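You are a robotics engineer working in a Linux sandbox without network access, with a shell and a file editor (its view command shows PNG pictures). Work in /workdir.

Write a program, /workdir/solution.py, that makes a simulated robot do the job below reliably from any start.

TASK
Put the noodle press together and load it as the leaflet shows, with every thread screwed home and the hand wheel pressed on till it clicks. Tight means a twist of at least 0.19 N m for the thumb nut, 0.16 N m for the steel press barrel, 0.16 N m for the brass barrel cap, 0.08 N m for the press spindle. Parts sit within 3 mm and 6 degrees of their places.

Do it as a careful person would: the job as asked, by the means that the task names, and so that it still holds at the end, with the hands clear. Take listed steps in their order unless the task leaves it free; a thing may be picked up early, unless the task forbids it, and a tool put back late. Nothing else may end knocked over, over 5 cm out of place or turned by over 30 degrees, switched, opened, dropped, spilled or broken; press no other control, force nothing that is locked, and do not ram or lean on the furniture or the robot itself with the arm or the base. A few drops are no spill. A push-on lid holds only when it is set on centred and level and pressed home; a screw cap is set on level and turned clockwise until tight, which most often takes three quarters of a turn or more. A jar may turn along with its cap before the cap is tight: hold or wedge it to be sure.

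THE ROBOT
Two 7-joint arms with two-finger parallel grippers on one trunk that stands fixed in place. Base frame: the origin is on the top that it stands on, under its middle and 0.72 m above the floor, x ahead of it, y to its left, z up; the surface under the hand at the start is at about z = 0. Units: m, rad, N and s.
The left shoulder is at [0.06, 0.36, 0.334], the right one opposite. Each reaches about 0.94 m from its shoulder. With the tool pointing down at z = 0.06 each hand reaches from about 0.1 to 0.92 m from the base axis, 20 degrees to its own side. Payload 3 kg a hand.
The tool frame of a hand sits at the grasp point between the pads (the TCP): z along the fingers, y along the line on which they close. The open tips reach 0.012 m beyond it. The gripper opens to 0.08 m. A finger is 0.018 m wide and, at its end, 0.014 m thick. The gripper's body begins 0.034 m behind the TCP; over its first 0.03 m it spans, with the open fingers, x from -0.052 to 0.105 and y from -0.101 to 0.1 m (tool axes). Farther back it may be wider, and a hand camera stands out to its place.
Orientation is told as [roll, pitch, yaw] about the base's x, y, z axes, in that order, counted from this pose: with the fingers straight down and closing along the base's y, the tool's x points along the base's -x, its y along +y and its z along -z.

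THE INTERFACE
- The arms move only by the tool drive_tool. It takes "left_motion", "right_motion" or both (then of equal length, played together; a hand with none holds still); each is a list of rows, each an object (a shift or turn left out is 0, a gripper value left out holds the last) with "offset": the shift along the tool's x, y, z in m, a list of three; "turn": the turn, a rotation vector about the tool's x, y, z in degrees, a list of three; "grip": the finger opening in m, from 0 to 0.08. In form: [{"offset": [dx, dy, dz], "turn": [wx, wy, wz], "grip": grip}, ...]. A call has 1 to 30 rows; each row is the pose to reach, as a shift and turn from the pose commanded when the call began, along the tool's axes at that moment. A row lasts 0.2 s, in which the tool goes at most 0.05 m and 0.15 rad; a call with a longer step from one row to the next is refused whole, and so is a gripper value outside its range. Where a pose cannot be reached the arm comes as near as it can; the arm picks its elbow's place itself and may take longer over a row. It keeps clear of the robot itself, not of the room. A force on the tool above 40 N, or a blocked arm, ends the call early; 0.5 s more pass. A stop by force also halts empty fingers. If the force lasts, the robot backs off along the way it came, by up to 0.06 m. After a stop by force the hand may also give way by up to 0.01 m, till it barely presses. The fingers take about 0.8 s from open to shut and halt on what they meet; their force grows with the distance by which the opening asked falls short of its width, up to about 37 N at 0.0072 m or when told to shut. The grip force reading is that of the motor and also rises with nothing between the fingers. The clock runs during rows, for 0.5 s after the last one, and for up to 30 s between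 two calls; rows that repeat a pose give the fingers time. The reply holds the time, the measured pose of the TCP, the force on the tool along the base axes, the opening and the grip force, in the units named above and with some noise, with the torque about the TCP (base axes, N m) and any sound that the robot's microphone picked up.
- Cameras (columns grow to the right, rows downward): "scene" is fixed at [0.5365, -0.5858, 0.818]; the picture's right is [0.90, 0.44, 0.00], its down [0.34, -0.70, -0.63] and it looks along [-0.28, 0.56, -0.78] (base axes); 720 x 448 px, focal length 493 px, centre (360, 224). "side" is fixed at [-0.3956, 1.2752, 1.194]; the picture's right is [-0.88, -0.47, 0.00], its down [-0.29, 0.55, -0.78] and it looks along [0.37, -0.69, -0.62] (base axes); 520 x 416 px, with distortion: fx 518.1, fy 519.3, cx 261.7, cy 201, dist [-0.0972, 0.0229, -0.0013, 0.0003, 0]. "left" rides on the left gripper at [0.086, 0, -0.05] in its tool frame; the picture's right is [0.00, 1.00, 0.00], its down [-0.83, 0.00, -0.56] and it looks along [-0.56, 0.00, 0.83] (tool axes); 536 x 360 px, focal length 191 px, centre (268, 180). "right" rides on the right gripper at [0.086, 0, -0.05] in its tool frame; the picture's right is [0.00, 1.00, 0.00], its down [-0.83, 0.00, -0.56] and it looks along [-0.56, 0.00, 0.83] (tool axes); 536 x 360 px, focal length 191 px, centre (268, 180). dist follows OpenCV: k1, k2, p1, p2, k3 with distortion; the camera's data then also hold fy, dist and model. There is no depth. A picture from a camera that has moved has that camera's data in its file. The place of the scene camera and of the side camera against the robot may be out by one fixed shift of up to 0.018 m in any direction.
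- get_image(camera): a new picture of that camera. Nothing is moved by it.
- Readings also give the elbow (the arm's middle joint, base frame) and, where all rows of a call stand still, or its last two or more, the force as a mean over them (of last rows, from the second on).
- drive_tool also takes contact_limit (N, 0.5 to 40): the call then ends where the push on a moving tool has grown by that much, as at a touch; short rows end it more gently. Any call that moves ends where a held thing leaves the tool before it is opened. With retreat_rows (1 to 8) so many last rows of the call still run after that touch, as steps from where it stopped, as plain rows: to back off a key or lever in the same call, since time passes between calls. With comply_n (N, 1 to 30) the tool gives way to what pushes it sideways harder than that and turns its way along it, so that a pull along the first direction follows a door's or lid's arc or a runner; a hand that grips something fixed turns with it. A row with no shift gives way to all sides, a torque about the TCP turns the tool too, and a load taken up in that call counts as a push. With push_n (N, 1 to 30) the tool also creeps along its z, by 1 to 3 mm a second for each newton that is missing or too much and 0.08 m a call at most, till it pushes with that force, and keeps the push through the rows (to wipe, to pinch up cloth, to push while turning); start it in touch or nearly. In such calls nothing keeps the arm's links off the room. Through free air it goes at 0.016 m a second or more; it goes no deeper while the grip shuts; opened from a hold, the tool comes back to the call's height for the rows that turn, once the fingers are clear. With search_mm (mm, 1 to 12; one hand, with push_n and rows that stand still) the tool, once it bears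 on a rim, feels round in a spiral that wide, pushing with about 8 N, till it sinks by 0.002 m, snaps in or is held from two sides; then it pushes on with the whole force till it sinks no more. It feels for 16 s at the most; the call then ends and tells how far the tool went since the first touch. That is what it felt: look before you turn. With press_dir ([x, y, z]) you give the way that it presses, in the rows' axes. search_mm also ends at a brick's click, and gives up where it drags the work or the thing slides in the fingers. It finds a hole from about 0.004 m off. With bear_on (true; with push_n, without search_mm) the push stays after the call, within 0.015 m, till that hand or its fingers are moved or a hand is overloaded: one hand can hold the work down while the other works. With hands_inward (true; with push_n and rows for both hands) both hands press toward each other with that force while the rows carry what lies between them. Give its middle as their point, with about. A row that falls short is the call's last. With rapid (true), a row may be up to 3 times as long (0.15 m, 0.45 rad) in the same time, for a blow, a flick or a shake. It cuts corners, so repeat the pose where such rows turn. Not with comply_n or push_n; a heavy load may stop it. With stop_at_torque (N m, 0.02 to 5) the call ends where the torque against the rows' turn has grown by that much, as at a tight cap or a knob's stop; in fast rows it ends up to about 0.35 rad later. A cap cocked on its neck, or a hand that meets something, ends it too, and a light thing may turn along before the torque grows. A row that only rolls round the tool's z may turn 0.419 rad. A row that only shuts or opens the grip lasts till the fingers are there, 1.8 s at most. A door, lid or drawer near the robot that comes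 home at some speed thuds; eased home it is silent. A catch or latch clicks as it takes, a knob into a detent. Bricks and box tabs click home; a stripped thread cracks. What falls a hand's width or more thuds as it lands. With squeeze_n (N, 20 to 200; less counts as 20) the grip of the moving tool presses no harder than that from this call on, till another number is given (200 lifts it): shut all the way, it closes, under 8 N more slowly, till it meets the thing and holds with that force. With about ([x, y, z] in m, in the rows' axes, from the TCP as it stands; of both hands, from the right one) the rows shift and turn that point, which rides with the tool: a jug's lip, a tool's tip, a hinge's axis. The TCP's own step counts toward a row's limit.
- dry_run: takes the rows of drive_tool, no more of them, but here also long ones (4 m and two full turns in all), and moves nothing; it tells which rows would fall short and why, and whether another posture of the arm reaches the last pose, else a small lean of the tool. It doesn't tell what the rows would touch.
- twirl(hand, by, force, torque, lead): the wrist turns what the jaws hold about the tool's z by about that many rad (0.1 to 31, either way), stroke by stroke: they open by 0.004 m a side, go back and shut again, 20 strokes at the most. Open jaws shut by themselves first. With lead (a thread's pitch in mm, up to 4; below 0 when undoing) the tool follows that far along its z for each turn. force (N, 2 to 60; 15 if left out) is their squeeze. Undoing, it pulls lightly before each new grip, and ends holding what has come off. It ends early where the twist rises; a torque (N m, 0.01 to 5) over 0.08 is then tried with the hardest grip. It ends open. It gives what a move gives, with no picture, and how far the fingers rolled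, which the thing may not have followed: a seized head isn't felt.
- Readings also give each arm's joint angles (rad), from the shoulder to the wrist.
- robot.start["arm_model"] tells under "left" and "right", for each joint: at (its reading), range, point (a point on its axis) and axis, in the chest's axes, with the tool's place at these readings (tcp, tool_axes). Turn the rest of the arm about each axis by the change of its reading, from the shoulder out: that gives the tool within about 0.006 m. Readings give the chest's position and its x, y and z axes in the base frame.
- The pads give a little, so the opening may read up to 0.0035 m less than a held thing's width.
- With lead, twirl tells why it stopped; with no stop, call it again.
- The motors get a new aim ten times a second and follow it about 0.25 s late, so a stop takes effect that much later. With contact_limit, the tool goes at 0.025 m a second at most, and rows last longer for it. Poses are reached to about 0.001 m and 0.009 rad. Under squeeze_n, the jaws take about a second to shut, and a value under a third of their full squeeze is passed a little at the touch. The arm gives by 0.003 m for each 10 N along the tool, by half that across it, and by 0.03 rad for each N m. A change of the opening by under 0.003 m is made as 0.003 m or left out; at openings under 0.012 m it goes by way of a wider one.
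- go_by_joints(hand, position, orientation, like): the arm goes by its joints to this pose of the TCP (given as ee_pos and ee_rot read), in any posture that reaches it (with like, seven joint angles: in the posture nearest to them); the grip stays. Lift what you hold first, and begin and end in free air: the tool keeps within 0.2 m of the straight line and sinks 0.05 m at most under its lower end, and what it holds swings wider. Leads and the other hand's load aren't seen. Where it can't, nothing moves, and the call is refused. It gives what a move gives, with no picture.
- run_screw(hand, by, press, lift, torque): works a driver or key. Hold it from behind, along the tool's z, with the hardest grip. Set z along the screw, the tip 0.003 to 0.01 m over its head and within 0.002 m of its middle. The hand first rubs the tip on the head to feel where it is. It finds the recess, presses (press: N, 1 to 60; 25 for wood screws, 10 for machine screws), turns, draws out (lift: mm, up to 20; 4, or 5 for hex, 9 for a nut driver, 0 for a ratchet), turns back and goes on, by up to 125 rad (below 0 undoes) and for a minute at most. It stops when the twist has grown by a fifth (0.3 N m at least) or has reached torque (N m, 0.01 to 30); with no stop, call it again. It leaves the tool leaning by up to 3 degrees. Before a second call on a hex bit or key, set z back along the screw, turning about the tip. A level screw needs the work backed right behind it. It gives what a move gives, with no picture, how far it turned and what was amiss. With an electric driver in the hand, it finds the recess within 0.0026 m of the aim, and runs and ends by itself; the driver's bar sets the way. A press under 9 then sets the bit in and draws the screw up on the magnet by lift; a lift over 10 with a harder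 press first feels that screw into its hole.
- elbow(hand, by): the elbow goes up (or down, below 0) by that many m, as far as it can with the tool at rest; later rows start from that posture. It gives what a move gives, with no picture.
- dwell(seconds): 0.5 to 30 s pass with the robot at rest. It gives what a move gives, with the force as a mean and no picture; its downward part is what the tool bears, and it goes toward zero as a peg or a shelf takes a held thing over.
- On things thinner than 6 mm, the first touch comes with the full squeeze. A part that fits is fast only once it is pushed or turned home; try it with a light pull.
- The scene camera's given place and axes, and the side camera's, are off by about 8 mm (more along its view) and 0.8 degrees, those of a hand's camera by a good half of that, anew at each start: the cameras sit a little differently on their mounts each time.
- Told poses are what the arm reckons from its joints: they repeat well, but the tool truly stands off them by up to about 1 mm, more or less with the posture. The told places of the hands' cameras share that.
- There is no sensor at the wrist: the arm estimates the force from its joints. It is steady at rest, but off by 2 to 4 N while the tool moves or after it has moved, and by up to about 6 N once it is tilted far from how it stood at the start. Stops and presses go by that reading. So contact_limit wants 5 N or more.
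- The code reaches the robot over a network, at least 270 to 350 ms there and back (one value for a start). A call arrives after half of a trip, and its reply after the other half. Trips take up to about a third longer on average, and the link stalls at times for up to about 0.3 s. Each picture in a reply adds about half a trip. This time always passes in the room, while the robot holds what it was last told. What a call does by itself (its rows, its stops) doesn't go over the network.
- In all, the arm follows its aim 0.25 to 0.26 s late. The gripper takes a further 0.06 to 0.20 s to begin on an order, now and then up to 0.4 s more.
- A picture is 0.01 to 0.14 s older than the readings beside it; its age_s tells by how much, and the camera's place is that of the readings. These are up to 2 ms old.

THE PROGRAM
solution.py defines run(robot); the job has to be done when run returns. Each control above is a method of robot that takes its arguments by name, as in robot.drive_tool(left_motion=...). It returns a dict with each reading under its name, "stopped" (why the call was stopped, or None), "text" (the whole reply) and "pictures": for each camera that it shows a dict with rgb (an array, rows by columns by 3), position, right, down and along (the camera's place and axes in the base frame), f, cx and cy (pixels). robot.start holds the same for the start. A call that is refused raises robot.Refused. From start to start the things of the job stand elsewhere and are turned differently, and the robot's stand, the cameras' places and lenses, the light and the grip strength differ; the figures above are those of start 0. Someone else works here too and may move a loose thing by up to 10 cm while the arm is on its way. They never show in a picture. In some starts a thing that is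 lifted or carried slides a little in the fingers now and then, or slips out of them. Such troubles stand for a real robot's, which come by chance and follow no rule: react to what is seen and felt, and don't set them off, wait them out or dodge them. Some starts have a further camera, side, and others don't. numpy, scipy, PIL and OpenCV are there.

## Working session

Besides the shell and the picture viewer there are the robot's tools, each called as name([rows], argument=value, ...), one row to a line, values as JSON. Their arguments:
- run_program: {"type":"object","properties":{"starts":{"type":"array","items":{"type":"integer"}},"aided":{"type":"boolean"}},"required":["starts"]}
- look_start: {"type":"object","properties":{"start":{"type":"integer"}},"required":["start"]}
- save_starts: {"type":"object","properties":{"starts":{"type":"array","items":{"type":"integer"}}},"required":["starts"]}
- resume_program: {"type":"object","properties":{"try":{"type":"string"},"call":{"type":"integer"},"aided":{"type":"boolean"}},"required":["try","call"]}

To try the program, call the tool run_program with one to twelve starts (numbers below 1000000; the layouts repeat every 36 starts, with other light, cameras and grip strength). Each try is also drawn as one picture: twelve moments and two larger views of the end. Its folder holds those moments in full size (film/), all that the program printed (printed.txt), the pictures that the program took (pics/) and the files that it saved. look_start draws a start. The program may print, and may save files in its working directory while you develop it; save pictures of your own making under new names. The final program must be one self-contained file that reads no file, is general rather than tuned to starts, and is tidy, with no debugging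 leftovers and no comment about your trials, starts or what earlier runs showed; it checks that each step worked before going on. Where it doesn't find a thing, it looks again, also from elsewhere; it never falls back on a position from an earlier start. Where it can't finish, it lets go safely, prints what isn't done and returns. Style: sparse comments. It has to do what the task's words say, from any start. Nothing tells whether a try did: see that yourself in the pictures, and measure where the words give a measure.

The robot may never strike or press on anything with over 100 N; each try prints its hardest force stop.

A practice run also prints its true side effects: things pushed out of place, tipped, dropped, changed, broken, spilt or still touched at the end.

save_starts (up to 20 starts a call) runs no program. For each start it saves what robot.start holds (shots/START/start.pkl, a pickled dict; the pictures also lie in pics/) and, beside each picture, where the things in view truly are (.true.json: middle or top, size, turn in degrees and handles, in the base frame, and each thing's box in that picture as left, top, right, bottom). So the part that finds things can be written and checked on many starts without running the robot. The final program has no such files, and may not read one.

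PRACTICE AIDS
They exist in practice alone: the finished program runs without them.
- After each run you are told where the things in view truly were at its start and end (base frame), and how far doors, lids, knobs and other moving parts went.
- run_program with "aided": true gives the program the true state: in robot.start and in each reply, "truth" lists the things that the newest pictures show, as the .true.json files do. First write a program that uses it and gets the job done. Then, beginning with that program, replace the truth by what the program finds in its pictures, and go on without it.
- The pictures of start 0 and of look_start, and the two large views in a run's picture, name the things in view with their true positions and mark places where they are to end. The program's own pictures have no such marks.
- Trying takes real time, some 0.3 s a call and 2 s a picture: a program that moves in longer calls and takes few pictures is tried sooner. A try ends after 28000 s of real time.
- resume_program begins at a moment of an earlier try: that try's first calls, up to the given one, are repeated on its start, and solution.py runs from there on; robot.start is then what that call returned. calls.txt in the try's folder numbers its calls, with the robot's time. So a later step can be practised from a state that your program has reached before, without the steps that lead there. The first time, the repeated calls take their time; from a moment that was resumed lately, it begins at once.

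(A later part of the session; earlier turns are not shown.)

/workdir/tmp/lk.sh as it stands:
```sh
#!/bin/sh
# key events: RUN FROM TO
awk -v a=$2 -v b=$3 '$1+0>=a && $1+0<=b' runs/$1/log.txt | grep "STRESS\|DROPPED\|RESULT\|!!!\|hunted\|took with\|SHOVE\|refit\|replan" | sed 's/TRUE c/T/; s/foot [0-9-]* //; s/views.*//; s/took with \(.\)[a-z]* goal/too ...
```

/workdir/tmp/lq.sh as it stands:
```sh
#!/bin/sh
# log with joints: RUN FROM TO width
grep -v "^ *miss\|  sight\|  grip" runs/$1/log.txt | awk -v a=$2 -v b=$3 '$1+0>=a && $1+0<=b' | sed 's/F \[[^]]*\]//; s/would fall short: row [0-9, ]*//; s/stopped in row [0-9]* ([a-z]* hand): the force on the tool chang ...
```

```bash
cd /workdir && cat dev/harness.py && tmp/lk.sh 029_start48 0 1000 140 | head -70
```

```text
# ---- dev harness (not part of the final program)
import pickle as _pk, sys as _sys, time as _tm, traceback as _tb
np.set_printoptions(precision=1, suppress=True, linewidth=220)
_LOG = open('log.txt', 'w')
_S = dict(n=0, truth={}, job=None, part=None, states=[])
_NAMES = {'leg': 'press leg', 'dish': 'green catch dish', 'bridge': 'blue press bridge', 'die': 'pierced brass die', 'ring': 'red seal ring',
          'dough': 'rice dough plug', 'piston': 'wooden piston', 'nut': 'thumb nut', 'barrel': 'steel press barrel', 'cap': 'brass barrel cap',
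          'spindle': 'press spindle', 'wheel': 'black hand wheel', 'rack': 'leg rack'}


def _log(*a):
    j = _S['job']
    _LOG.write('%4d %6.1f ' % (_S['n'], j.last['t'] if j else 0) + ' '.join(str(x) for x in a) + '\n'); _LOG.flush()


def _desc(t):
    s = '%s p%s yaw %.1f tilt %.1f' % (t.name, t.p * 1000, np.degrees(t.yaw), np.degrees(np.arccos(np.clip(t.axis[2], -1, 1))))
    c = [x for x in _S.get('seen', []) if x['name'] == _NAMES.get(t.name)]
    if c:
        x = min(c, key=lambda x: np.linalg.norm(np.array(x['centre']) - t.middle))
        s += ' TRUE c%s foot %.0f yaw %s tilt %s' % (np.array(x['centre']) * 1000, x['foot_top_z'][0] * 1000, x['yaw'], x.get('tilt'))
    return s


class _Spy:
    def __init__(s, r): s.r, s.start, s.Refused = r, r.start, r.Refused

    def __getattr__(s, name):
        def f(**k):
            _S['n'] += 1
            try:
                out = getattr(s.r, name)(**k)
            except s.Refused as e:
                _log(name, 'REFUSED', e); raise
            if out.get('truth'): _S['seen'] = out['truth']['things'] if isinstance(out['truth'], dict) else out['truth']
            if name == 'get_image':
                _S['pic'] = _S.get('pic', -1) + 1
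            elif name == 'dry_run':
                if 'every row is in reach' not in out['text']: _log('  dry', out['text'][:260].replace('\n', ' '))
            else:
                h = k.get('hand') or ('left' if 'left_motion' in k else 'right')
                who = [x.name for x in _tb.extract_stack()[:-1] if x.name not in ('call', 'play', 'drive', 'line', 'move', 'lower', '<genexpr>', '_newline', '_newdrive', 'f')][-1]
                extra = ' '.join(x for x in out['text'].split('\n') if x.startswith(('heard', 'stopped', 'note')) or 'short' in x or 'rolled' in x)
                _log('  ', who, h[0], np.array(out[h + '_ee_pos']) * 1000, np.round(np.degrees(out[h + '_ee_rot'])), 'F', np.array(out[h + '_wrist_force']), 'open %.1f %.0fN' % (out[h + '_opening'] * 1000, out[h + '_gripper_force']),
                     'q', np.array(out[h + '_joint angles']) if who in ('travel', 'park') else '', {a: b for a, b in k.items() if 'motion' not in a and a != 'hand'} or '', extra[:300] or out['stopped'] or '')
            return out
        return f


def _wrap(cls, name, before=None, after=None):
    old = getattr(cls, name)

    def new(self, *a, **k):
        if before: before(self, *a, **k)
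        r = old(self, *a, **k)
        if after: after(self, r, *a, **k)
        return r
    setattr(cls, name, new)


def _state(j, tag, views=()):
    _S['states'].append(dict(tag=tag, n=_S['n'], things=[(t.name, t.p.copy(), t.R.copy()) for t in j.things], seen=_S.get('seen'),
                             views=[(v.n, v.side, v.open) for v in views], room=j.room if tag == 'explore' else None,
                             arms={a.side: dict(error=a.lens.error.copy(), grey=a.lens.grey, mount=a.mount, shift=a.shift, skew=a.skew, hold=a.hold, held=a.held and a.held.name) for a in j.arms}))
    if len(_S['states']) % 5 == 0: _pk.dump(_S['states'], open('states.pkl', 'wb'))


def _tag(j, v, arm):
    v.n, v.side, v.open = _S['pic'], arm.side, arm.opening


_wrap(Bench, 'look', after=_tag)
_wrap(Bench, 'explore', after=lambda j, r: (_state(j, 'explore'), [_log('found', _desc(t), '%.2f' % getattr(t, 'score', 0)) for t in j.things], _log('lens', [a.lens.error * 1000 for a in j.arms])))
_wrap(Bench, 'tune', after=lambda j, r, arm: _log('tuned', arm.side, arm.lens.error * 1000, _desc(j.named('base'))))
_wrap(Bench, 'refit', before=lambda j, t, views, *a, **k: _state(j, 'refit ' + t.name, views), after=lambda j, r, t, views, *a, **k: _log('refit %.2f' % r, _desc(t), 'views', [v.n for v in views]))
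_wrap(Job, 'hunt', before=lambda j, t: _log('HUNT', _desc(t)), after=lambda j, r, t: _log('hunted', _desc(t)))
_wrap(Job, 'feel', before=lambda j, arm, view: (_state(j, 'feel', [view]), _S.update(h=arm.hold)),
      after=lambda j, r, arm, view: _log('feel %.2f' % r, 'moved', (arm.hold[0] - _S['h'][0]) * 1000, Rotation.from_matrix(arm.hold[1] @ _S['h'][1].T).as_rotvec(degrees=True), _desc(arm.held), 'view', view.n))
_wrap(Job, 'take', before=lambda j, t, **k: _log('TAKE', _desc(t), k), after=lambda j, r, t, **k: _log('took with', j.active.side, 'goal', _desc(j.goal)[:70], 'hold', j.active.hold[0] * 1000) if j.active.held else _log('take: replan'))
_wrap(Job, 'deliver', before=lambda j, arm: _log('DELIVER', arm.side))
_wrap(Job, 'seek', before=lambda j, t, views, *a: _state(j, 'seek ' + t.name, [v for v in views if hasattr(v, 'n')]), after=lambda j, r, t, views, *a: _log('seek', [(_desc(x)[:60], '%.2f' % x.score) for x in r]))
_wrap(Job, 'fasten', before=lambda j, t: _log('FASTEN', _desc(t), np.array(j.offset(t)) * 1000))
_wrap(Job, 'build', before=lambda j, *a: _log('=== BUILD', a, 'cpu %.0f' % _tm.process_time()))
_line = Arm.line


def _newline(a, p=None, R=None, *x, **k):
    r = _line(a, p, R, *x, **k)
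    if p is not None: _LOG.write('                 miss %s %.1f mrad\n' % ((a.p - p) * 1000, 0 if R is None else angle_between(a.R, R) * 1000))
    return r


Arm.line = _newline
_drive = Arm.drive


def _newdrive(a, poses, *x, **k):
    r = _drive(a, poses, *x, **k)
    if not r and not a.bot.last['stopped']:
        i = min(range(len(poses)), key=lambda i: np.linalg.norm(poses[i][0] - a.p) + 0.1 * angle_between(poses[i][1], a.R))
        _log('drive fell short: nearest row', i, 'of', len(poses), (a.p - poses[i][0]) * 1000, '%.0f mrad' % (1000 * angle_between(poses[i][1], a.R)), a.bot.last['text'][:200].replace('\n', ' '))
    return r


Arm.drive = _newdrive
_print = print


def print(*a):
    _log('!!!', *a)
    if _S.get('said') != a: _print('%d' % _S['n'], *[str(x)[:110] for x in a])
    _S['said'] = a


_init = Bench.__init__


def _newinit(self, robot):
    _init(self, robot); _S['job'] = self


Bench.__init__ = _newinit
_run = run


def run(robot):
    try:
        _run(_Spy(robot))
    except Exception:
        _log(_tb.format_exc()); _print(_tb.format_exc()[-600:])
    _pk.dump(_S['states'], open('states.pkl', 'wb'))
    import resource
    _print('t %.0f cpu %.0f rss %d' % (_S['job'].last['t'], _tm.process_time(), resource.getrusage(0).ru_maxrss / 1000))
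119  === STRESS cap cpu 44
126  refit 1.08 cap p[ 282.6 -270.9 0.3] yaw 0.0 tilt 0.0 T[ 283. -272. 13.] yaw -83.0 tilt 0
132  took l -> cap p[315.2 -98.6 144.3] yaw 90.3 tilt 0.0 hold [-0.5 -0. 13.9]
140  DROPPED cap p[ 292.4 -245.1 0. ] yaw 0.0 tilt 0.0 T[ 336. -221. 15.] yaw 174.0 tilt 166
165  hunted cap p[ 339.1 -217.3 26. ] yaw 180.0 tilt 180.0 T[ 339. -219. 13.] yaw 175.0 tilt 180
174  refit 1.23 cap p[ 339. -219.1 26. ] yaw 180.0 tilt 180.0 T[ 339. -219. 13.] yaw 175.0 tilt 180
180  took r -> cap p[220. 54.4 27. ] yaw -90.0 tilt 90.0 hold [ 5.9 0. -5.6]
198  refit 0.18 cap p[219.4 34.4 26.6] yaw -79.2 tilt 88.5 T[226. 6. 13.] yaw 169.0 tilt 180
225  hunted cap p[226.4 5.7 26. ] yaw 180.0 tilt 180.0 T[226. 6. 13.] yaw 169.0 tilt 180
234  refit 1.41 cap p[226.1 8.1 26. ] yaw 180.0 tilt 180.0 T[226. 6. 13.] yaw 169.0 tilt 180
240  took l -> cap p[190.8 112.2 27. ] yaw 45.0 tilt 90.0 hold [ 5.7 0. -4.6]
257  refit 0.19 cap p[189.7 129.3 26.3] yaw -157.1 tilt 90.1 T[227. 153. 13.] yaw -176.0 tilt 180
290  hunted cap p[227.1 152.3 26. ] yaw 180.0 tilt 180.0 T[227. 153. 13.] yaw -176.0 tilt 180
303  refit 1.14 cap p[227. 154. 25.9] yaw 180.0 tilt 180.0 T[227. 153. 13.] yaw -176.0 tilt 180
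309  took l -> cap p[220. 28.4 27. ] yaw 90.0 tilt 90.0 hold [-3.2 -0. -6.7]
323  refit 0.11 cap p[224.3 47. 27. ] yaw -112.6 tilt 90.2 T[219. 74. 13.] yaw -11.0 tilt 180
350  hunted cap p[219.4 74.9 26. ] yaw 180.0 tilt 180.0 T[219. 74. 13.] yaw -11.0 tilt 180
354  refit 1.33 cap p[219.5 74.8 26. ] yaw 180.0 tilt 180.0 T[219. 74. 13.] yaw -11.0 tilt 180
360  took l -> cap p[220. 8.4 27. ] yaw 90.0 tilt 90.0 hold [ 5.3 0. -4.9]
377  refit 0.22 cap p[227.5 27.5 27.3] yaw 101.8 tilt 89.1 T[222. 55. 13.] yaw 165.0 tilt 180
405  hunted cap p[222.2 56.7 26. ] yaw 180.0 tilt 180.0 T[222. 55. 13.] yaw 165.0 tilt 180
410  refit 1.32 cap p[222.5 56.5 26. ] yaw 180.0 tilt 180.0 T[222. 55. 13.] yaw 165.0 tilt 180
416  took l -> cap p[190.8 112.2 27. ] yaw 45.0 tilt 90.0 hold [ 6.3 0. -4.9]
433  refit 0.17 cap p[191.3 126.5 26.9] yaw 20.6 tilt 89.5 T[227. 148. 13.] yaw -42.0 tilt 180
466  hunted cap p[227.5 147.2 26. ] yaw 180.0 tilt 180.0 T[227. 148. 13.] yaw -42.0 tilt 180
479  refit 1.13 cap p[227.5 149. 25.7] yaw 180.0 tilt 180.0 T[227. 148. 13.] yaw -42.0 tilt 180
485  took l -> cap p[220. 28.4 27. ] yaw 90.0 tilt 90.0 hold [-3.2 -0. -7.1]
502  refit 0.06 cap p[222.7 45.2 26.2] yaw -80.2 tilt 90.5 T[219. 74. 13.] yaw 125.0 tilt 180
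502  === RESULT cap FAILED(0)
502  === STRESS leg cpu 184
511  refit 1.00 leg p[448.5 138.7 4.8] yaw 81.2 tilt 0.0 T[448. 137. 48.] yaw -99.0 tilt 0
517  took l -> leg p[ 315.6 -166.6 10. ] yaw 90.3 tilt 0.0 hold [-0.3 -0. 56.9]
525  DROPPED leg p[ 305.8 -326.2 0. ] yaw 81.4 tilt 0.1 T[ 373. -294. 7.] yaw -97.0 tilt 90
553  hunted leg p[ 365.4 -334.1 7. ] yaw -100.2 tilt 90.0 T[ 373. -294. 7.] yaw -97.0 tilt 90
565  refit 1.17 leg p[ 365.5 -335.1 6.8] yaw -100.9 tilt 90.7 T[ 373. -294. 7.] yaw -97.0 tilt 90
571  took r -> leg p[ 120. -118.6 0. ] yaw 120.0 tilt 0.0 hold [29. -0. 51.2]
588  refit 1.15 leg p[ 120.5 -119.4 0.7] yaw -149.8 tilt 0.0 T[ 120. -119. 43.] yaw -150.0 tilt 0
600  refit 1.27 leg p[ 119.8 -117.2 1.6] yaw -149.5 tilt 0.0 T[ 120. -119. 43.] yaw -150.0 tilt 0
606  took l -> leg p[ 315.6 -166.6 10. ] yaw 90.3 tilt 0.0 hold [-0.6 0. 56.7]
622  refit 1.10 leg p[ 320.3 -258.9 -0.5] yaw -89.6 tilt 0.0 T[ 320. -260. 43.] yaw -90.0 tilt 0
622  === RESULT leg(0)
622  === STRESS wheel cpu 203
629  refit 0.96 wheel p[ 422.6 -255.8 0.4] yaw 0.0 tilt 0.0 T[ 423. -257. 9.] yaw 81.0 tilt 0
635  took l -> wheel p[315.2 -98.6 200. ] yaw 90.3 tilt 0.0 hold [-0.3 -0. 15.1]
642  DROPPED wheel p[ 117.4 -109.3 0. ] yaw 0.0 tilt 0.1 T[ 93. -96. 9.] yaw -173.0 tilt 0
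672  hunted wheel p[ 93. -94.7 0. ] yaw 0.0 tilt 0.0 T[ 93. -96. 9.] yaw -173.0 tilt 0
672  SHOVE wheel p[ 93. -94.7 0. ] yaw 0.0 tilt 0.0 T[ 93. -96. 9.] yaw -173.0 tilt 0
679  SHOVED wheel p[213.2 -94.5 0. ] yaw 0.0 tilt 0.0 T[205. -94. 9.] yaw -165.0 tilt 0
707  hunted wheel p[204.8 -93.1 0. ] yaw 0.0 tilt 0.0 T[205. -94. 9.] yaw -165.0 tilt 0
714  refit 0.98 wheel p[204.9 -93.1 0.3] yaw 0.0 tilt 0.0 T[205. -94. 9.] yaw -165.0 tilt 0
720  took l -> wheel p[315.2 -98.6 200. ] yaw 90.3 tilt 0.0 hold [ 0.4 -0. 14.7]
734  refit 0.99 wheel p[ 159.8 -118.6 0.3] yaw -0.0 tilt 0.0 T[ 160. -120. 9.] yaw -165.0 tilt 0
734  === RESULT wheel(0)
734  === STRESS barrel cpu 228
744  refit 1.40 barrel p[ 195.5 -313.8 0.1] yaw 0.0 tilt 0.0 T[ 196. -315. 32.] yaw -154.0 tilt 0
750  took l -> barrel p[480. 241.4 0. ] yaw 0.0 tilt 0.0 hold [19.8 0. 48.6]
758  DROPPED barrel p[ 410.7 -287. 0. ] yaw -0.0 tilt 0.1 T[ 487. -175. 27.] yaw -160.0 tilt 98
785  hunted barrel p[ 495.4 -142.9 31.3] yaw 75.3 tilt 98.0 T[ 487. -175. 27.] yaw -160.0 tilt 98
785  SHOVE barrel p[ 495.4 -142.9 31.3] yaw 75.3 tilt 98.0 T[ 487. -175. 27.] yaw -160.0 tilt 98
792  SHOVED barrel p[ 495.4 -142.9 31.3] yaw 75.3 tilt 98.0 T[ 499. -193. 77.] yaw -70.0 tilt 96
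818  hunted barrel p[ 479.5 -313.1 31.3] yaw -111.7 tilt 98.0 T[ 491. -285. 27.] yaw 179.0 tilt 98
818  !!! barrel no hand could take it where it lay
847  hunted barrel p[ 479.5 -313.1 31.3] yaw -111.7 tilt 98.0 T[ 491. -285. 27.] yaw 179.0 tilt 98
847  !!! barrel no hand could take it where it lay
875  hunted barrel p[ 479.4 -313.1 31.3] yaw -111.7 tilt 98.0 T[ 491. -285. 27.] yaw 179.0 tilt 98
882  refit 1.23 barrel p[ 479. -313.2 31.3] yaw -112.0 tilt 98.0 T[ 491. -285. 27.] yaw 179.0 tilt 98
888  !!! barrel the fingers did not close on it
916  hunted barrel p[ 477.3 -308.1 31.3] yaw -113.6 tilt 98.0 T[ 490. -281. 26.] yaw -170.0 tilt 98
916  !!! barrel no hand could take it where it lay
916  === RESULT barrel FAILED(4)
```

```bash
cd /workdir && cat dev/shapes.py && grep -n "LIES" dev/*.py | grep -v "^dev/x" | head -20 && sed -n 1,110p dev/find.py
```

```text
SPAN = 0.068
SHAPES = {
    'base': [Block((83, 50.5), 0, 10), Lathe((34.3, 10), (38.2, 10), (38.2, 13.2), (34.3, 13.2)),
             *(Block((11.3, 11.3), 10, 30, at=(x, 0), hole=7.3) for x in (-68, 68))],
    'leaflet': [Ramp(210, 172, 243)],
    'rack': [Block((75, 24), 0, 5), *(Block((13.8, 13.8), 5, 22, at=(x, 0), hole=9.1) for x in (-50, 0, 50))],
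    'dish': [Lathe((0, 0), (33, 0), (44, 16), (44, 22), (41, 22), (41, 16.3), (30.6, 4.3), (0, 4.3))],
    'leg': [Block((7, 7), 0, 63), Lathe((0, 63), (4, 63), (4, 85.5), (0, 85.5))],
    'bridge': [Lathe((18, 0), (32, 0), (32, 9), (25.5, 9), (25.5, 19.5), (22.7, 19.5), (22.7, 9), (18, 9)),
               *(Block((27, 13), 0, 9, at=(x, 0)) for x in (-56, 56)), *(Lathe((4.4, 9), at=(x, 0)) for x in (-68, 68))],
    'nut': [Lathe((4.1, 0), (8, 0), (8, 5), (13.15, 5), (13.15, 15), (4.1, 15))],
    'die': [Lathe((0, 0), (22, 0), (22, 7.5), (0, 7.5))],
    'ring': [Lathe((18.6, 0), (22, 0), (22, 7.5), (18.6, 7.5))],
    'barrel': [Lathe((18.5, 0), (29, 0), (29, 17.3), (22.6, 17.3), (22.6, 64), (19.9, 64), (18.5, 62.2), smooth=(0,))],
    'dough': [Lathe((0, 0), (15, 0), (16.8, 2.5), (16.8, 31.3), (14.7, 34), (0, 34), smooth=(1, 3))],
    'piston': [Lathe((0, 0), (18, 0), (18, 11.2), (7.9, 11.2), (7.9, 21.8), (0, 21.8))],
    'cap': [Lathe((6.3, 0), (27, 0), (27, 15.6), (11.9, 15.6), (11.9, 26), (7.1, 26), (6.3, 24.4), smooth=(0,))],
    'spindle': [Lathe((0, 0), (5.7, 0), (5.7, 36.3), (12.1, 36.3), (12.1, 47.8), (3.6, 47.8), (3.6, 59), (0, 59), smooth=(2, 5))],
    'wheel': [Lathe((0, 0), (26.3, 0), (26.3, 14.5), (8.2, 17), (0, 17))],
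}
# How well a thing's edges usually show, and its colour against the table: log red/green, green/blue and brightness.
LOOKS = {'base': (0.38, 0, 0.01, 0.05), 'leaflet': (0.45, 0.04, 0.05, 0.17), 'rack': (0.35, 0.22, 0.28, -0.35),
         'dish': (0.5, -0.31, 0.48, -0.31), 'leg': (0.35, 0, 0, 0), 'bridge': (0.45, -0.29, -0.22, -0.35),
         'nut': (0.55, 0.23, 0.69, -0.28), 'die': (0.66, 0.22, 0.69, -0.23), 'ring': (0.6, 0.82, 0.12, -0.55),
         'barrel': (0.4, 0, 0, -0.16), 'dough': (0.46, 0.035, 0.07, 0.4), 'piston': (0.46, 0.24, 0.32, -0.19),
         'cap': (0.53, 0.24, 0.77, -0.36), 'spindle': (0.27, 0, 0, -0.24), 'wheel': (0.5, 0.01, 0.19, -0.67)}
TURNS = {'leaflet': np.radians(np.arange(-10, 11)), 'base': np.arange(60) * np.pi / 60, 'rack': np.arange(60) * np.pi / 60,
         'bridge': np.arange(48) * np.pi / 48}
# The tilts in degrees at which a part comes to rest, other than upright.
LIES = {'leg': (90,), 'nut': (90, 180), 'barrel': (98, 180), 'dough': (90,), 'piston': (90, 134, 180), 'cap': (90, 180),
        'spindle': (80, 97), 'wheel': (90, 180)}
# The greatest tilt at which a part is looked for: it is the same both ways up, or does not turn over.
STEEPEST = {'die': 90, 'ring': 90, 'dough': 90, 'dish': 36, 'bridge': 36}


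def resting(name, point, tilt=0, yaw=0.0):
    """A thing that rests at some tilt with its middle over a point."""
    thing = Thing(name, [0, 0, 0], turn(2, yaw) @ turn(1, np.radians(tilt)))
    thing.p = point - np.r_[thing.middle[:2], thing.cloud()[:, 2].min()] if tilt else np.array(point, float)
    return thing
dev/bench.py:176:            things += chart.find(name, things, LIES[name] if name == 'spindle' else (0,), 1 + (name == 'nut'), base.p)
dev/job.py:182:        side = LIES.get(part.name, (0,))[0]
dev/job.py:297:        for tilt in (0, *LIES.get(part.name, ()))[part.name == 'spindle':]:
dev/job.py:397:        found = chart.find(part.name, self.things, (0, *LIES.get(part.name, ())), 3, base.p, 0.35)
dev/shapes.py:30:LIES = {'leg': (90,), 'nut': (90, 180), 'barrel': (98, 180), 'dough': (90,), 'piston': (90, 134, 180), 'cap': (90, 180),


def features(view):
    spots, marks = cv2.SIFT_create(1200, contrastThreshold=0.025).detectAndCompute(view.rgb.mean(2).astype(np.uint8), None)
    if len(spots) < 2:
        return np.zeros((2, 2)), np.zeros((2, 128))
    return np.array([spot.pt for spot in spots]) - 0.25, np.sqrt(marks / marks.sum(1, keepdims=True))


def meeting(a, b, here, there):
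    """By how many pixels the rays of two views miss each other, and how far from the nearer camera that is."""
    first, second, base = a.rays(here), b.rays(there), b.eye - a.eye
    normal = np.cross(first, second)
    square = (normal ** 2).sum(1) + 1e-9
    depths = [(np.cross(base, ray) * normal).sum(1) / square for ray in (second, first)]
    return a.f * (normal @ base) / np.sqrt(square) / np.hypot(*depths), np.minimum(*depths)


def calibrate(views, lenses):
    """Finds how the cameras sit, from the spots that several views share."""
    pairs = []
    for (a, (here, first)), (b, (there, second)) in combinations([(view, features(view)) for view in views], 2):
        unlike = 1 - first @ second.T
        best, two = unlike.argmin(1), np.sort(unlike, 1)[:, :2]
        keep = (unlike.argmin(0)[best] == np.arange(len(best))) & (two[:, 0] < 0.65 * two[:, 1])
        here, there = here[keep], there[best[keep]]
        miss, depth = meeting(a, b, here, there)
        keep = (abs(miss) < 20) & (depth > 0.12) & (np.linalg.norm(here - there, axis=1) > 3)
        pairs.append((a, b, here[keep], there[keep]))

    def misses(errors):
        for lens, error in zip(lenses, errors.reshape(-1, 6)):
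            lens.error = error * LENS_SPREAD
        return np.concatenate([meeting(*pair)[0] for pair in pairs])

    errors = np.zeros(6 * len(lenses))
    for scale in (8, 4, 2, 1, 0.6, 0.6):
        miss, step = misses(errors), 0 * errors
        slope = np.stack([misses(errors + 1e-3 * e) - miss for e in np.eye(len(errors))], 1) / 1e-3
        for _ in range(5):
            weighted = slope.T / (scale ** 2 + (miss + slope @ step) ** 2)
            step = -np.linalg.solve(weighted @ slope + np.eye(len(errors)), weighted @ miss + errors)
        errors += step
    misses(errors)


class Chart:
    """What several views show of a part of the table, on a grid."""
    CELL, SLICE, BORDER = 0.002, 0.0037, 110

    def __init__(self, views, low, high):
        self.views, self.low = views, np.array(low[:2], float)
        self.shape = tuple(int(n) for n in (np.array(high[:2]) - self.low) / self.CELL)
        self.fields = {}
        self.weights = [view.sharpness(0.01) for view in views]

    def flat(self, view, image, z):
        """A view's image as it would lie on the level plane at some height."""
        plane = np.array([[0, self.CELL, self.low[0]], [self.CELL, 0, self.low[1]], [0, 0, z]]) - np.outer(view.eye, [0, 0, 1])
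        camera = np.array([[view.f, 0, view.centre[0]], [0, view.f, view.centre[1]], [0, 0, 1]])
        return cv2.warpPerspective(image, camera @ view.axes.T @ plane, self.shape[::-1],
                                   flags=cv2.INTER_LINEAR | cv2.WARP_INVERSE_MAP)

    def field(self, level):
        """The edges that the views agree on at one height: cosine and sine of their doubled angles, in 127ths."""
        if level not in self.fields:
            total, weights = np.zeros(self.shape, np.complex64), np.full(self.shape, 0.3, np.float32)
            for view, weight in zip(self.views, self.weights):
                soft, weight, clear = (self.flat(view, x, level * self.SLICE) for x in (view.soft, weight, cv2.magnitude(*cv2.split(view.grain))))
                gy, gx = (cv2.Sobel(soft, cv2.CV_32F, *order) for order in ((1, 0), (0, 1)))
                way = cv2.transform(gx * gx - gy * gy, np.ones((1, 3))) + 2j * cv2.transform(gx * gy, np.ones((1, 3)))
                total += way * (weight * clear / (abs(way) + 1e-6))
                weights += weight
            self.fields[level] = [np.pad((127 * cv2.GaussianBlur(x / weights, (0, 0), 0.6)).round().astype(np.int8), self.BORDER)
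                                  for x in (total.real, total.imag)]
        return self.fields[level]

    def votes(self, thing, turns, stride):
        """How well a thing fits at each place of the grid, and at which of some turns."""
        points, tangents = [], []
        for a in np.arange(6) * np.pi / 3:
            p, t = thing.visible(thing.p + [0.12 * np.cos(a), 0.12 * np.sin(a), 0.3])
            keep = (abs(t[:, 2]) < 0.8) & (p[:, 2] < (0.03 if thing.name == 'leaflet' else 0.07))
            points.append(p[keep] - thing.p * [1, 1, 0]), tangents.append(t[keep])
        picked = np.random.default_rng(0).permutation(sum(map(len, points)))[:140]
        points, tangents = np.vstack(points)[picked], np.vstack(tangents)[picked]
        best = which = np.full(np.zeros(self.shape)[::stride, ::stride].shape, -127.0 * len(points), np.float32)
        for angle in turns:
            cells = np.round(points @ turn(2, angle).T / [self.CELL, self.CELL, self.SLICE]).astype(int)
            double = (2 * (np.arctan2(tangents[:, 1], tangents[:, 0]) + angle) + np.pi).astype(np.float32)
            score = np.zeros_like(best)
            for (i, j, level), *factors in zip(cells + [self.BORDER, self.BORDER, 0], np.cos(double), np.sin(double)):
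                for field, factor in zip(self.field(level), factors):
                    score += np.multiply(field[i:i + self.shape[0]:stride, j:j + self.shape[1]:stride], factor, dtype=np.float32)
            which, best = np.where(score > best, angle, which), np.maximum(score, best)
        return best / (127 * len(points)), which

    def candidates(self, thing):
        """Likely poses of a thing that rests like this one, the best first."""
        turns = TURNS.get(thing.name, np.linspace(0, 2 * np.pi, int(1 + 36 * np.sin(thing.tilt) ** 0.5), endpoint=False))
        stride = 2 if thing.name in TURNS else 1
        score, angle = self.votes(thing, turns, stride)
        window = np.ones((15, 101) if thing.name == 'leaflet' else (12 // stride + 1,) * 2, np.uint8)
        peaks = np.argwhere((score == cv2.dilate(score, window)) & (score > 0.06))
        for i, j in sorted(peaks, key=lambda peak: -score[tuple(peak)]):
            p = np.r_[self.low + self.CELL * stride * np.array([i, j]), thing.p[2]]
            yield Thing(thing.name, p, turn(2, angle[i, j]) @ thing.R)

    def find(self, name, known, tilts=(0,), count=1, near=None, least=0.5):
        """The things of a kind that show best, apart from known ones; those far from a given point count for less."""
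```

```bash
cd /workdir && tmp/lq.sh 029_start48 174 200 200 | head -50; tmp/lq.sh 029_start48 785 793 200
```

```text
 174  312.7 refit 1.23 cap p[ 339.  -219.1   26. ] yaw 180.0 tilt 180.0 TRUE c[ 339. -219.   13.] foot 0 yaw 175.0 tilt 180 
 176  314.4    take r [ 338.4 -218.9   43.3] [ -0.  48. -75.]  open 65.0 0N q
 177  315.6    take r [ 338.3 -218.6   18.1] [ -0.  48. -76.]  open 65.0 0N q{'contact_limit': 9} 
 179  319.7    take r [ 338.3 -218.2   62.7] [  0.  49. -75.]  open 53.8 39N q
 180  321.3 feel 1.23 moved [-0.  0.  0.] [-0.  0.  0.] cap p[ 339.3 -219.    70.4] yaw -180.0 tilt 179.9 TRUE c[ 339. -218.   58.] foot 45 yaw 175.0 tilt 180 view 39
 180  321.3 took with right goal cap p[220.   54.4  27. ] yaw -90.0 tilt 90.0 TRUE c[ 339. -218.   58.] hold [ 5.9  0.  -5.6]
 180  321.3 DELIVER right
 182  321.3    travel r [ 338.1 -218.5   87.4] [  0.  49. -75.]  open 53.8 39N q[0.1 0.1 0.  2.8 1.3 0.9 0.3]  
 183  323.4    travel r [ 299.3 -115.1   86.9] [41.  6. 63.]  open 53.8 38N q[ 0.3  0.2  0.3  2.6  0.6  0.9 -1. ]  
 184  328.5    travel r [253.2 -26.5  86.8] [  18.  -28. -171.]  open 53.8 39N q[ 0.5  0.3  0.5  2.4 -0.   1.  -2.3]  
 185  333.5    travel r [219.3  42.2  93.1] [ -0. -31. -90.]  open 53.8 39N q[ 0.6  0.5  0.7  2.2 -0.5  1.2 -3.1]  
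 186  336.9    travel r [219.3  42.   67.5] [ -0. -32. -90.]  open 53.8 39N q[ 0.6  0.5  0.6  2.2 -0.5  1.1 -3.1]  
 188  339.5 feel 1.16 moved [-0. -0.  0.] [ 0. -0.  0.] cap p[219.8  49.5  68.3] yaw 177.7 tilt 99.5 TRUE c[220.  37.  66.] foot 30 yaw 176.0 tilt 100 view 40
 189  339.5    deliver r [219.5  41.7  35.6] [ -0. -31. -90.]  open 53.8 39N q
 190  341.6    deliver r [219.9  41.8  28.3] [  0. -32. -90.]  open 53.8 38N q{'contact_limit': 6} CONTACT
 192  344.9    inspect r [219.   57.7  53.7] [  0. -32. -90.]  open 64.7 0N q
 193  346.3    inspect r [219.8  57.5  79.2] [  0. -32. -90.]  open 79.7 0N q
 194  347.5    roll r [219.9  57.6  79.1] [ 31.   1. 178.]  open 79.7 0N q
 196  349.5    roll r [219.4  57.7  78.4] [  0. -32. -90.]  open 79.7 0N q
 198  353.1 refit 0.18 cap p[219.4  34.4  26.6] yaw -79.2 tilt 88.5 TRUE c[226.   6.  13.] foot 0 yaw 169.0 tilt 180 
 198  353.1 HUNT cap p[219.4  34.4  26.6] yaw -79.2 tilt 88.5 TRUE c[226.   6.  13.] foot 0 yaw 169.0 tilt 180
 200  353.1    travel r [210.8  43.4 191.9] [ 13.   8. 147.]  open 79.7 0N q[ 0.7  0.   0.6  2.4 -0.1  1.  -1.2]  
 785 1485.8 seek [('barrel p[ 495.4 -142.9   31.3] yaw 75.3 tilt 98.0 TRUE c[ 48', '0.88')]
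 785 1485.8 hunted barrel p[ 495.4 -142.9   31.3] yaw 75.3 tilt 98.0 TRUE c[ 487. -175.   27.] foot -11 yaw -160.0 tilt 98
 785 1485.8 SHOVE barrel p[ 495.4 -142.9   31.3] yaw 75.3 tilt 98.0 TRUE c[ 487. -175.   27.] foot -11 yaw -160.0 tilt 98
 787 1485.8    travel l [ 486.4 -174.6  131.1] [   0.   -0. -120.]  open 80.0 0N q[ 0.4  0.8  0.6  1.6 -0.6  0.9 -0.9]  
 788 1496.0    travel l [ 487.1 -175.    94. ] [  -0.   48. -165.]  open 80.0 0N q[ 0.8  0.8  0.3  1.7 -1.4  1.  -0.9]  
 789 1499.2    travel l [ 487.6 -174.    69.2] [   0.   49. -165.]  open 80.0 0N q[ 0.8  0.8  0.3  1.7 -1.4  1.  -0.8]  
 791 1502.3    shove l [ 488.  -175.    70.7] [   0.   49. -165.]  open 16.6 39N q{'contact_limit': 9} CONTACT
 792 1503.7    shove l [ 489.  -174.9  120.7] [   0.   49. -165.]  open 16.6 40N q
 792 1505.7 SHOVED barrel p[ 495.4 -142.9   31.3] yaw 75.3 tilt 98.0 TRUE c[ 499. -193.   77.] foot 45 yaw -70.0 tilt 96
 792 1505.7 HUNT barrel p[ 495.4 -142.9   31.3] yaw 75.3 tilt 98.0 TRUE c[ 499. -193.   77.] foot 45 yaw -70.0 tilt 96
```

```bash
cd /workdir && grep -n "class Thing" -A72 dev/vision.py; sed -n 110,237p dev/find.py
```

```text
95:class Thing:
96-    """A shape at a pose; `free` holds the shifts and turns that a fit may give it, each as large as is likely."""
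97-
98-    def __init__(self, name, p, R=np.eye(3), shape=None):
99-        self.name, self.shape = name, shape or SHAPES[name]
100-        self.p, self.R, self.sure = np.array(p, float), np.array(R, float), True
101-        self.free = ON_TABLE if name in ANGULAR or self.lying else ON_TABLE[:2]
102-
103-    yaw = property(lambda self: np.arctan2(self.R[1, 0], self.R[0, 0]))
104-    axis = property(lambda self: self.R[:, 2])
105-    tilt = property(lambda self: np.arccos(np.clip(self.R[2, 2], -1, 1)))
106-    lying = property(lambda self: abs(self.R[2, 2]) < 0.85)
107-    length = property(lambda self: self.shape[-1].high[2])
108-    middle = property(lambda self: self.at((self.shape[0].low + self.shape[0].high) / 2))
109-
110-    def at(self, local):
111-        return self.p + np.asarray(local, float) @ self.R.T
112-
113-    def cloud(self):
114-        return self.at(np.vstack([solid.creases[0] for solid in self.shape]))
115-
116-    def blocks(self):
117-        if self.name == 'leaflet':
118-            slope = unit(self.R @ np.cross(self.shape[0].high * [1, 0, 1], [0, 1, 0]))
119-            stand = np.vstack([self.cloud(), self.at([[0.235, -0.21, 0], [0.235, 0.21, 0]])])
120-            return [prism(stand, self.yaw, np.r_[slope, slope @ self.p]) + [0, 0, 0, 0.006]]
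121-        return [prism(self.at(solid.creases[0]), self.yaw) for solid in self.shape]
122-
123-    def covers(self, other):
124-        return np.linalg.norm(self.middle - other.middle) < 0.3 and clearance(self.blocks(), other.middle[None], 0) < 0.002
125-
126-    def contains(self, points):
127-        points = (points - self.p) @ self.R
128-        return np.any([((points > solid.low) & (points < solid.high)).all(1) & solid.inside(points) for solid in self.shape], 0)
129-
130-    def room(self, others):
131-        """1 where there is room for the thing, and less the more of it lies in others or in the table."""
132-        bulk = self.at(np.vstack([solid.bulk for solid in self.shape]))
133-        return min(1.1 - 2 * np.mean(np.any([bulk[:, 2] < 0] + [other.contains(bulk) for other in others], 0)), 1)
134-
135-    def moved(self, twist):
136-        self.p = self.p + twist[:3]
137-        self.R = Rotation.from_rotvec(twist[3:]).as_matrix() @ self.R
138-
139-    def hides(self, points, eye):
140-        points, eye = (points - self.p) @ self.R, (eye - self.p) @ self.R
141-        length = np.linalg.norm(eye - points, axis=1)
142-        rays = (eye - points) / length[:, None] + 1e-12
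143-        hidden = np.zeros(len(points), bool)
144-        for solid in self.shape:
145-            a, b = (solid.low - points) / rays, (solid.high - points) / rays
146-            enter, leave = np.minimum(a, b).max(1).clip(3e-4), np.minimum(np.maximum(a, b).min(1), length)
147-            hit = np.flatnonzero((leave > enter) & ~hidden)
148-            steps = np.linspace(enter[hit], leave[hit], 40, axis=1)
149-            hidden[hit] = solid.inside(points[hit, None] + steps[..., None] * rays[hit, None]).any(1)
150-        return hidden
151-
152-    def visible(self, eye, others=(), framed=None):
153-        edges = [solid.edges((eye - self.p) @ self.R) for solid in self.shape]
154-        points, tangents = (np.vstack(x) for x in zip(*edges))
155-        points, tangents = self.at(points), tangents @ self.R.T
156-        keep = framed(points) if framed else np.ones(len(points), bool)
157-        for thing in (self, *others):
158-            keep[keep] = ~thing.hides(points[keep], eye)
159-        return points[keep], tangents[keep]
160-
161-    def colours(self, view, others=()):
162-        """The logarithms of the colours that a view shows on the thing, against those of the table."""
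163-        points = self.at(np.vstack([solid.skin for solid in self.shape]))
164-        points = points[view.shows(points)]
165-        for thing in (self, *view.fingers, *others):
166-            points = points[~thing.hides(points, view.eye)]
167-        pixels = np.round(view.project(points)).astype(int)
        """The things of a kind that show best, apart from known ones; those far from a given point count for less."""
        def far(thing):
            return 0 if near is None else max(np.linalg.norm(thing.p - near) - 0.45, 0)

        found = []
        for tilt in tilts:
            model, rough = resting(name, np.zeros(3), tilt), []
            fresh = (x for x in self.candidates(model) if far(x) < 0.2 and not any(other.covers(x) for other in known))
            for thing in islice(fresh, 60 if model.lying else 10):
                views = self.views if name == 'leaflet' else facing(thing, self.views, 5)
                others = nearby(thing, known)
                if name == 'leaflet':
                    slides = np.arange(-0.25, 0.25, 0.002)[:, None] * thing.R[:, 1]
                    thing.p += slides[agreement(thing, views, (), slides, 100).argmax()]
                if views:
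                    rough.append((likeness(thing, views, others) - 2 * far(thing), thing, views, others))
            for _, thing, views, others in sorted(rough, key=lambda x: -x[0])[:count + (11 if model.lying else 5)]:
                search(thing, views, 0.009 if model.lying else 0.004, np.arange(-4, 5) * 0.06 if model.lying else (0,), others)
                thing.score = likeness(thing, views, others) * thing.room(others) - 2 * far(thing)
                found.append(thing)
        return distinct(found, least)[:count]

    def askew(self, name, known):
        """The poses that show best of a part that lies at any tilt on or against known things."""
        rough = []
        for tilt, floor in product(range(0, STEEPEST.get(name, 180) + 1, 18), (0, 0.008, 0.016, 0.024)):
            fresh = ((x, nearby(x, known)) for x in islice(self.candidates(resting(name, floor * UP, tilt)), 40))
            for thing, others in islice(((x, others) for x, others in fresh if propped(x, others, 0.008)), 8):
                views = facing(thing, self.views, 4)
                if views and thing.room(others) > 0.5:
                    rough.append((likeness(thing, views, others), thing, views, others))
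        for _, thing, views, others in sorted(rough, key=lambda x: -x[0])[:30]:
            settle(thing, views, others)
            thing.score *= 0.9 * thing.room(others) * propped(thing, others, 0.003)
            yield thing

    def clutter(self, known):
        """Blocks round whatever else stands on the table: the space through which no view shows bare table."""
        plain = [cv2.erode(view.plain(), np.ones((2, 2))) * (weight > 0) for view, weight in zip(self.views, self.weights)]
        standing, blocks = np.ones(self.shape, np.uint8), []
        for thing in known:
            outline = cv2.convexHull(((thing.cloud()[:, 1::-1] - self.low[::-1]) / self.CELL).astype(np.int32))
            cv2.polylines(cv2.fillConvexPoly(standing, outline, 0), [outline], True, 0, 13)
        for levels, top in (((0.005, 0.012), 0.035), ((0.022, 0.032, 0.042), 0.1)):
            for z in levels:
                standing &= sum(self.flat(view, mask, z) for view, mask in zip(self.views, plain)) < 0.9
            standing = cv2.morphologyEx(standing, cv2.MORPH_OPEN, np.ones((3, 3), np.uint8))
            for i, j in np.ndindex(*(n // 30 + 1 for n in self.shape)):
                cells = np.argwhere(standing[30 * i:30 * i + 30, 30 * j:30 * j + 30]) + [30 * i, 30 * j]
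                if len(cells):
                    blocks.append(prism(np.c_[self.low + self.CELL * cells, np.full(len(cells), top)]))
        return blocks


def facing(thing, views, count):
    """The nearest views that have a thing's middle in sight."""
    middle = thing.middle[None]
    views = [view for view in views if view.shows(middle, 12)[0] and not view.fingers[0].hides(middle, view.eye)[0]]
    return sorted(views, key=lambda view: np.linalg.norm(view.eye - middle))[:count]


def distinct(things, least):
    """The things that score well enough, the best first and one to a place."""
    out = []
    for thing in sorted(things, key=lambda x: -x.score):
        if thing.score > least and not any(other.covers(thing) for other in out):
            out.append(thing)
    return out


def nearby(thing, things):
    """Those of some things that may touch or hide a thing."""
    return [x for x in things if x is not thing and np.linalg.norm((x.middle - thing.middle)[:2]) < 0.125 + x.middle[2] * (1 + (x.name == 'leaflet'))]


def propped(thing, others, gap):
    return bool(others) and clearance([b for other in others for b in other.blocks()], thing.cloud(), 0) < gap


def settle(thing, views, others):
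    """Fits a thing that is free to shift and tip, and scores it."""
    thing.free = np.diag([0.003, 0.003, 0.003, 0.1, 0.1, 0.1])
    adjust([thing], views, others, (4, 3, 2, 1.5, 1.5))
    thing.score = likeness(thing, views, others)


def likeness(thing, views, others=()):
    """How well edges and colour match a thing at its pose: about 1 where it is, under a half where it is not."""
    colours = np.vstack([thing.colours(view, others) for view in views])
    if len(colours) < 5:
        return 0.0
    usual, *tint = LOOKS[thing.name]
    red, green, blue = np.median(colours, 0)
    spread = 0.3 * np.abs(tint) + [0.07, 0.1, 0.8 if thing.p[2] > 0.03 else 0.35]
    off = ([red - green, green - blue, (red + green + blue) / 3] - np.array(tint)) / spread
    return agreement(thing, views, others)[0] / usual * np.exp(-0.15 * (off ** 2).sum())


def orient(leg, views, others):
    """Turns a lying leg end for end if its thread shows better that way."""
    poses = (leg.p, leg.R), (leg.at([0, 0, leg.shape[0].high[2]]), leg.R @ turn(0, np.pi))
    leg.p, leg.R = max(poses, key=lambda pose: agreement(
        Thing('leg', *pose, leg.shape[1:]), views, [*others, Thing('leg', *pose, leg.shape[:1])])[0])


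def racked(rack, views):
    """Legs for the sockets of the rack, those that show best first."""
    legs = [Thing('leg', rack.at([x, 0, 0.005]), rack.R) for x in (-0.05, 0, 0.05)]
    for leg in legs:
        leg.score = min(agreement(leg, facing(leg, views, 6), [rack])[0] / 0.23, 1)
    return sorted(legs, key=lambda leg: -leg.score)


def perched(like, heights, views, others):
    """The best pose near that of a thing, for one that may be tipped and rest on others at about one of some heights."""
    views, guesses = facing(like, views, 4), []
    shifts = np.vstack([grid(*np.eye(3)[:2], 0.036, 0.002) + z * UP for z in (-0.003, 0, 0.003)])
    tips = [np.eye(3)] + [lean(turn(2, way)[0], angle) for angle in (0.15, 0.3, 0.45) for way in np.arange(8) * np.pi / 4]
    spins = np.arange(-3, 4) * 0.08 if like.name == 'bridge' else (0,)
    for z, tip, spin in product(heights, tips[:9] if len(spins) > 1 else tips, spins):
        thing = Thing(like.name, like.p + z * UP, tip @ turn(2, spin) @ like.R)
        scores = agreement(thing, views, others, shifts, 60)
        thing.p, thing.score = thing.p + shifts[scores.argmax()], scores.max()
        guesses.append(thing)
    guesses = sorted(guesses, key=lambda x: -x.score)[:10] if views else []
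    for thing in guesses:
        settle(thing, views, others)
    return sorted(guesses, key=lambda x: -x.score)[:1]
```

```bash
cd /workdir && cat tmp/q10.py; cat tmp/st.py | head -60; cat tmp/q5.py
```

```text
# replay the planner from logged states
import sys
src=open('/workdir/tmp/q7.py').read(); exec(src[:src.index("if __name__=='__main__':\n  ims")])
import re
ims=[]; PATIENCE=3
for run,n,name in eval(sys.argv[1]):
    S=pickle.load(open(f'runs/{run}/states.pkl','rb')); s=int(run.split('start')[1])
    r=M(pickle.load(open(f'shots/{s%36}/start.pkl','rb'))); job=J(r); job.notes=[]; job.pics=0
    for arm in job.arms: arm.line(np.r_[min(arm.p[0],0.58) if arm.p[2]>0.29 else arm.p[0],arm.p[1],max(arm.p[2],0.37)])
    for arm in sorted(job.arms,key=lambda arm:-arm.outward*arm.p[1]): job.park(arm)
    job.room=[x for x in S if x['tag']=='explore'][0]['room']; job.active=job.arms[1]
    job.things=[Thing(*t) for t in [x for x in S if x['n']<=n][-1]['things']]
    line=[l for l in open(f'runs/{run}/log.txt') if re.match(r' *%d .*hunted'%n,l)][0]
    m=re.search(r'p\[(.*?)\] yaw (\S+) tilt (\S+)',line); p=np.array(m[1].split(),float)/1000; yaw,tilt=np.radians([float(m[2]),float(m[3])])
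    part=Thing(name,p,turn(2,yaw+np.pi*(np.cos(tilt)<-1e-3))@turn(1,tilt))
    job.done=[x for x in job.things if x.name==name]; job.things.append(part)
    job.seat=lambda part,h,job=job: Thing(part.name,job.named('base').at([job.side*SPAN,0,{'base':0,'bridge':0.074,'barrel':0.086,'cap':0.14}[PARTS[part.name].support]+h]),turn(2,job.named('base').yaw))
    ims.append(plot(job,part)); t0=time.process_time()
    print=lambda *a,**k: job.notes.append('['+' '.join(map(str,a))[-22:]+']')
    ok=job.build(name,-1 if name in('leg','nut') else 0)
    builtins.print(run,n,name,'OK' if ok else 'BAD','cpu %.0f'%(time.process_time()-t0),' '.join(job.notes)[:200],flush=True)
while len(ims)%3: ims.append(ims[0]*0)
Image.fromarray(np.vstack([np.hstack(ims[i:i+3]) for i in range(0,len(ims),3)])).save(sys.argv[2] if len(sys.argv)>2 else 'tmp/a.png')
exec(open('/workdir/tmp/dv.py').read())
TN={v:k for k,v in NAMES.items()}
class Run:
    def __init__(s,name):
        s.dir='runs/'+name; s.S=pickle.load(open(s.dir+'/states.pkl','rb'))
        s.pics=sorted([f[:-4] for f in os.listdir(s.dir+'/pics') if f.endswith('.png') and not f.startswith('000')],key=lambda f:int(f.split('_')[0]))
    def pic(s,n):
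        f=s.dir+'/pics/'+s.pics[n]; d=json.load(open(f+'.json')); d={k:np.array(v) if isinstance(v,list) else v for k,v in d.items()}
        d['rgb']=np.array(Image.open(f+'.png').convert('RGB')); return d
    def views(s,st):
        out=[]; lenses={}
        for n,side,op in st['views']:
            a=st['arms'][side]; l=lenses.setdefault(side,Lens()); l.error=a['error'].copy(); l.grey=a['grey']
            v=View(s.pic(n),l,a['mount'],op); v.n=n; v.side=side; v.open=op; out.append(v)
        return out
    def things(s,st): return [Thing(*t) for t in st['things']]
    def true(s,st,name,near):
        c=[x for x in st['seen'] if x['name']==TN[name]]
        return min(c,key=lambda x:np.linalg.norm(np.array(x['centre'])-near)) if c else None
# planner feasibility on known worlds, no vision
import os,sys,time,pickle; os.chdir('/workdir')
for f in ('kin','motion','vision','shapes','find','bench','job'): exec(open(f'dev/{f}.py').read())
exec(open('tmp/mock.py').read())
class M(Mock):
    width=0; calls=0
    def drive_tool(s,left_motion=None,right_motion=None,**k):
        r=super().drive_tool(left_motion,right_motion,**k); h='left' if left_motion else 'right'; rows=left_motion or right_motion
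        s.calls+=1
        if 'grip' in rows[-1]: r[h+'_opening']=max(rows[-1]['grip'],s.width-0.001)
        if 'push_n' in k: r['text']='heard: snap'
        return r
    def twirl(s,**k):
        s.r['t']+=40; return dict(s.r,stopped='torque asked for')
adjust=lambda *a,**k: None
class J(Job):
    def look(s,arm): s.pics+=1; return None
    def refit(s,*a,**k): return 1.0
    def feel(s,arm,view): return 1.0
    def hunt(s,part): part.sure=True
    def inspect(s,arm,part):
        spec,seated=PARTS[part.name],raised(part)
        arm.line(arm.p-0.03*arm.R[:,2],speed=0.08); arm.line(arm.p+0.025*UP,grip=0.08 if part.name!='dish' else 0.03); s.sight(arm)
        if seated: part.p=s.seat(part,spec.home).p; part.R=turn(2,part.yaw)
        else: s.notes.append('relay %s %.0f'%(part.name,np.degrees(part.tilt)))
    def approach(s,arm,part,ranked):
        p,R,m=super().approach(arm,part,ranked); s.robot.width=pinch(part,p,R)[2]; return p,R,m
    def take(s,part,**k):
        super().take(part,**k); s.notes.append(s.active.side[0]); 
    def shove(s,part):
        p=part.p.copy(); super().shove(part); s.notes.append("shoved %.0f"%(1000*np.linalg.norm(part.p-p)))
    def takings(s,*a):
        r=super().takings(*a); s.lastcost=r[0]; return r
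np.set_printoptions(precision=3,suppress=True,linewidth=200)
if len(sys.argv)>2:
    _tr=Arm.travel
    def tr(a,goal,blocks,then=(),grip=None):
        r=_tr(a,goal,blocks,then,grip)
        if not r:
            hs=(0,0.025,0.05,0.08,0.11,0.15,0.2,0.25)
            builtins.print('NOWAY',a.side,'from',a.p,a.R[:,2],a.q,'to',a.poses(goal)[0][0],a.poses(goal)[1][0][:,2],goal,'routes',len(list(a.routes(goal,blocks))),'lifts',[[round(a.sweep_gap(q,q,blocks)*1000) for _,q in a.lifted(x,*(y[0] for y in a.poses(x)))] for x in (a.q,goal)])
        return r
    Arm.travel=tr
    _mv=Arm.move
    def mv(a,*p,**k):
        p0=a.p
        try: _mv(a,*p,**k)
        except Setback:
            import traceback; builtins.print('SHORT',a.side,p0,'->',p[0],a.R[:,2],a.q,traceback.extract_stack()[-2].name); raise
    Arm.move=mv
import builtins; PATIENCE=1
for s in eval(sys.argv[1]):
    r=M(pickle.load(open(f'shots/{s%36}/start.pkl','rb'))); job=J(r); job.notes=[]; job.pics=0
    print=lambda *a,**k: job.notes.append('['+' '.join(map(str,a))+']')
    t0=time.process_time()
    for arm in job.arms: arm.line(np.r_[min(arm.p[0],0.58) if arm.p[2]>0.29 else arm.p[0],arm.p[1],max(arm.p[2],0.37)])
    for arm in sorted(job.arms,key=lambda arm:-arm.outward*arm.p[1]): job.park(arm)
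    W,job.room=pickle.load(open(f'tmp/world{s}.pkl','rb')); job.things=[Thing(*x) for x in W]; job.active=job.arms[1]
    ok=True; job.prepare(); job.notes+=['untuned '+a.side for a in job.arms if not a.lens.tuned]
    for step in STEPS:
        if not job.build(*step): ok=False; job.notes.append('FAILED '+step[0]); break
    job.finish()
    builtins.print(s,s%36,'OK' if ok else 'BAD','cpu %.0f sim %.0f calls %d pics %d'%(time.process_time()-t0,r.r['t'],r.calls,job.pics),' '.join(job.notes),flush=True)
```

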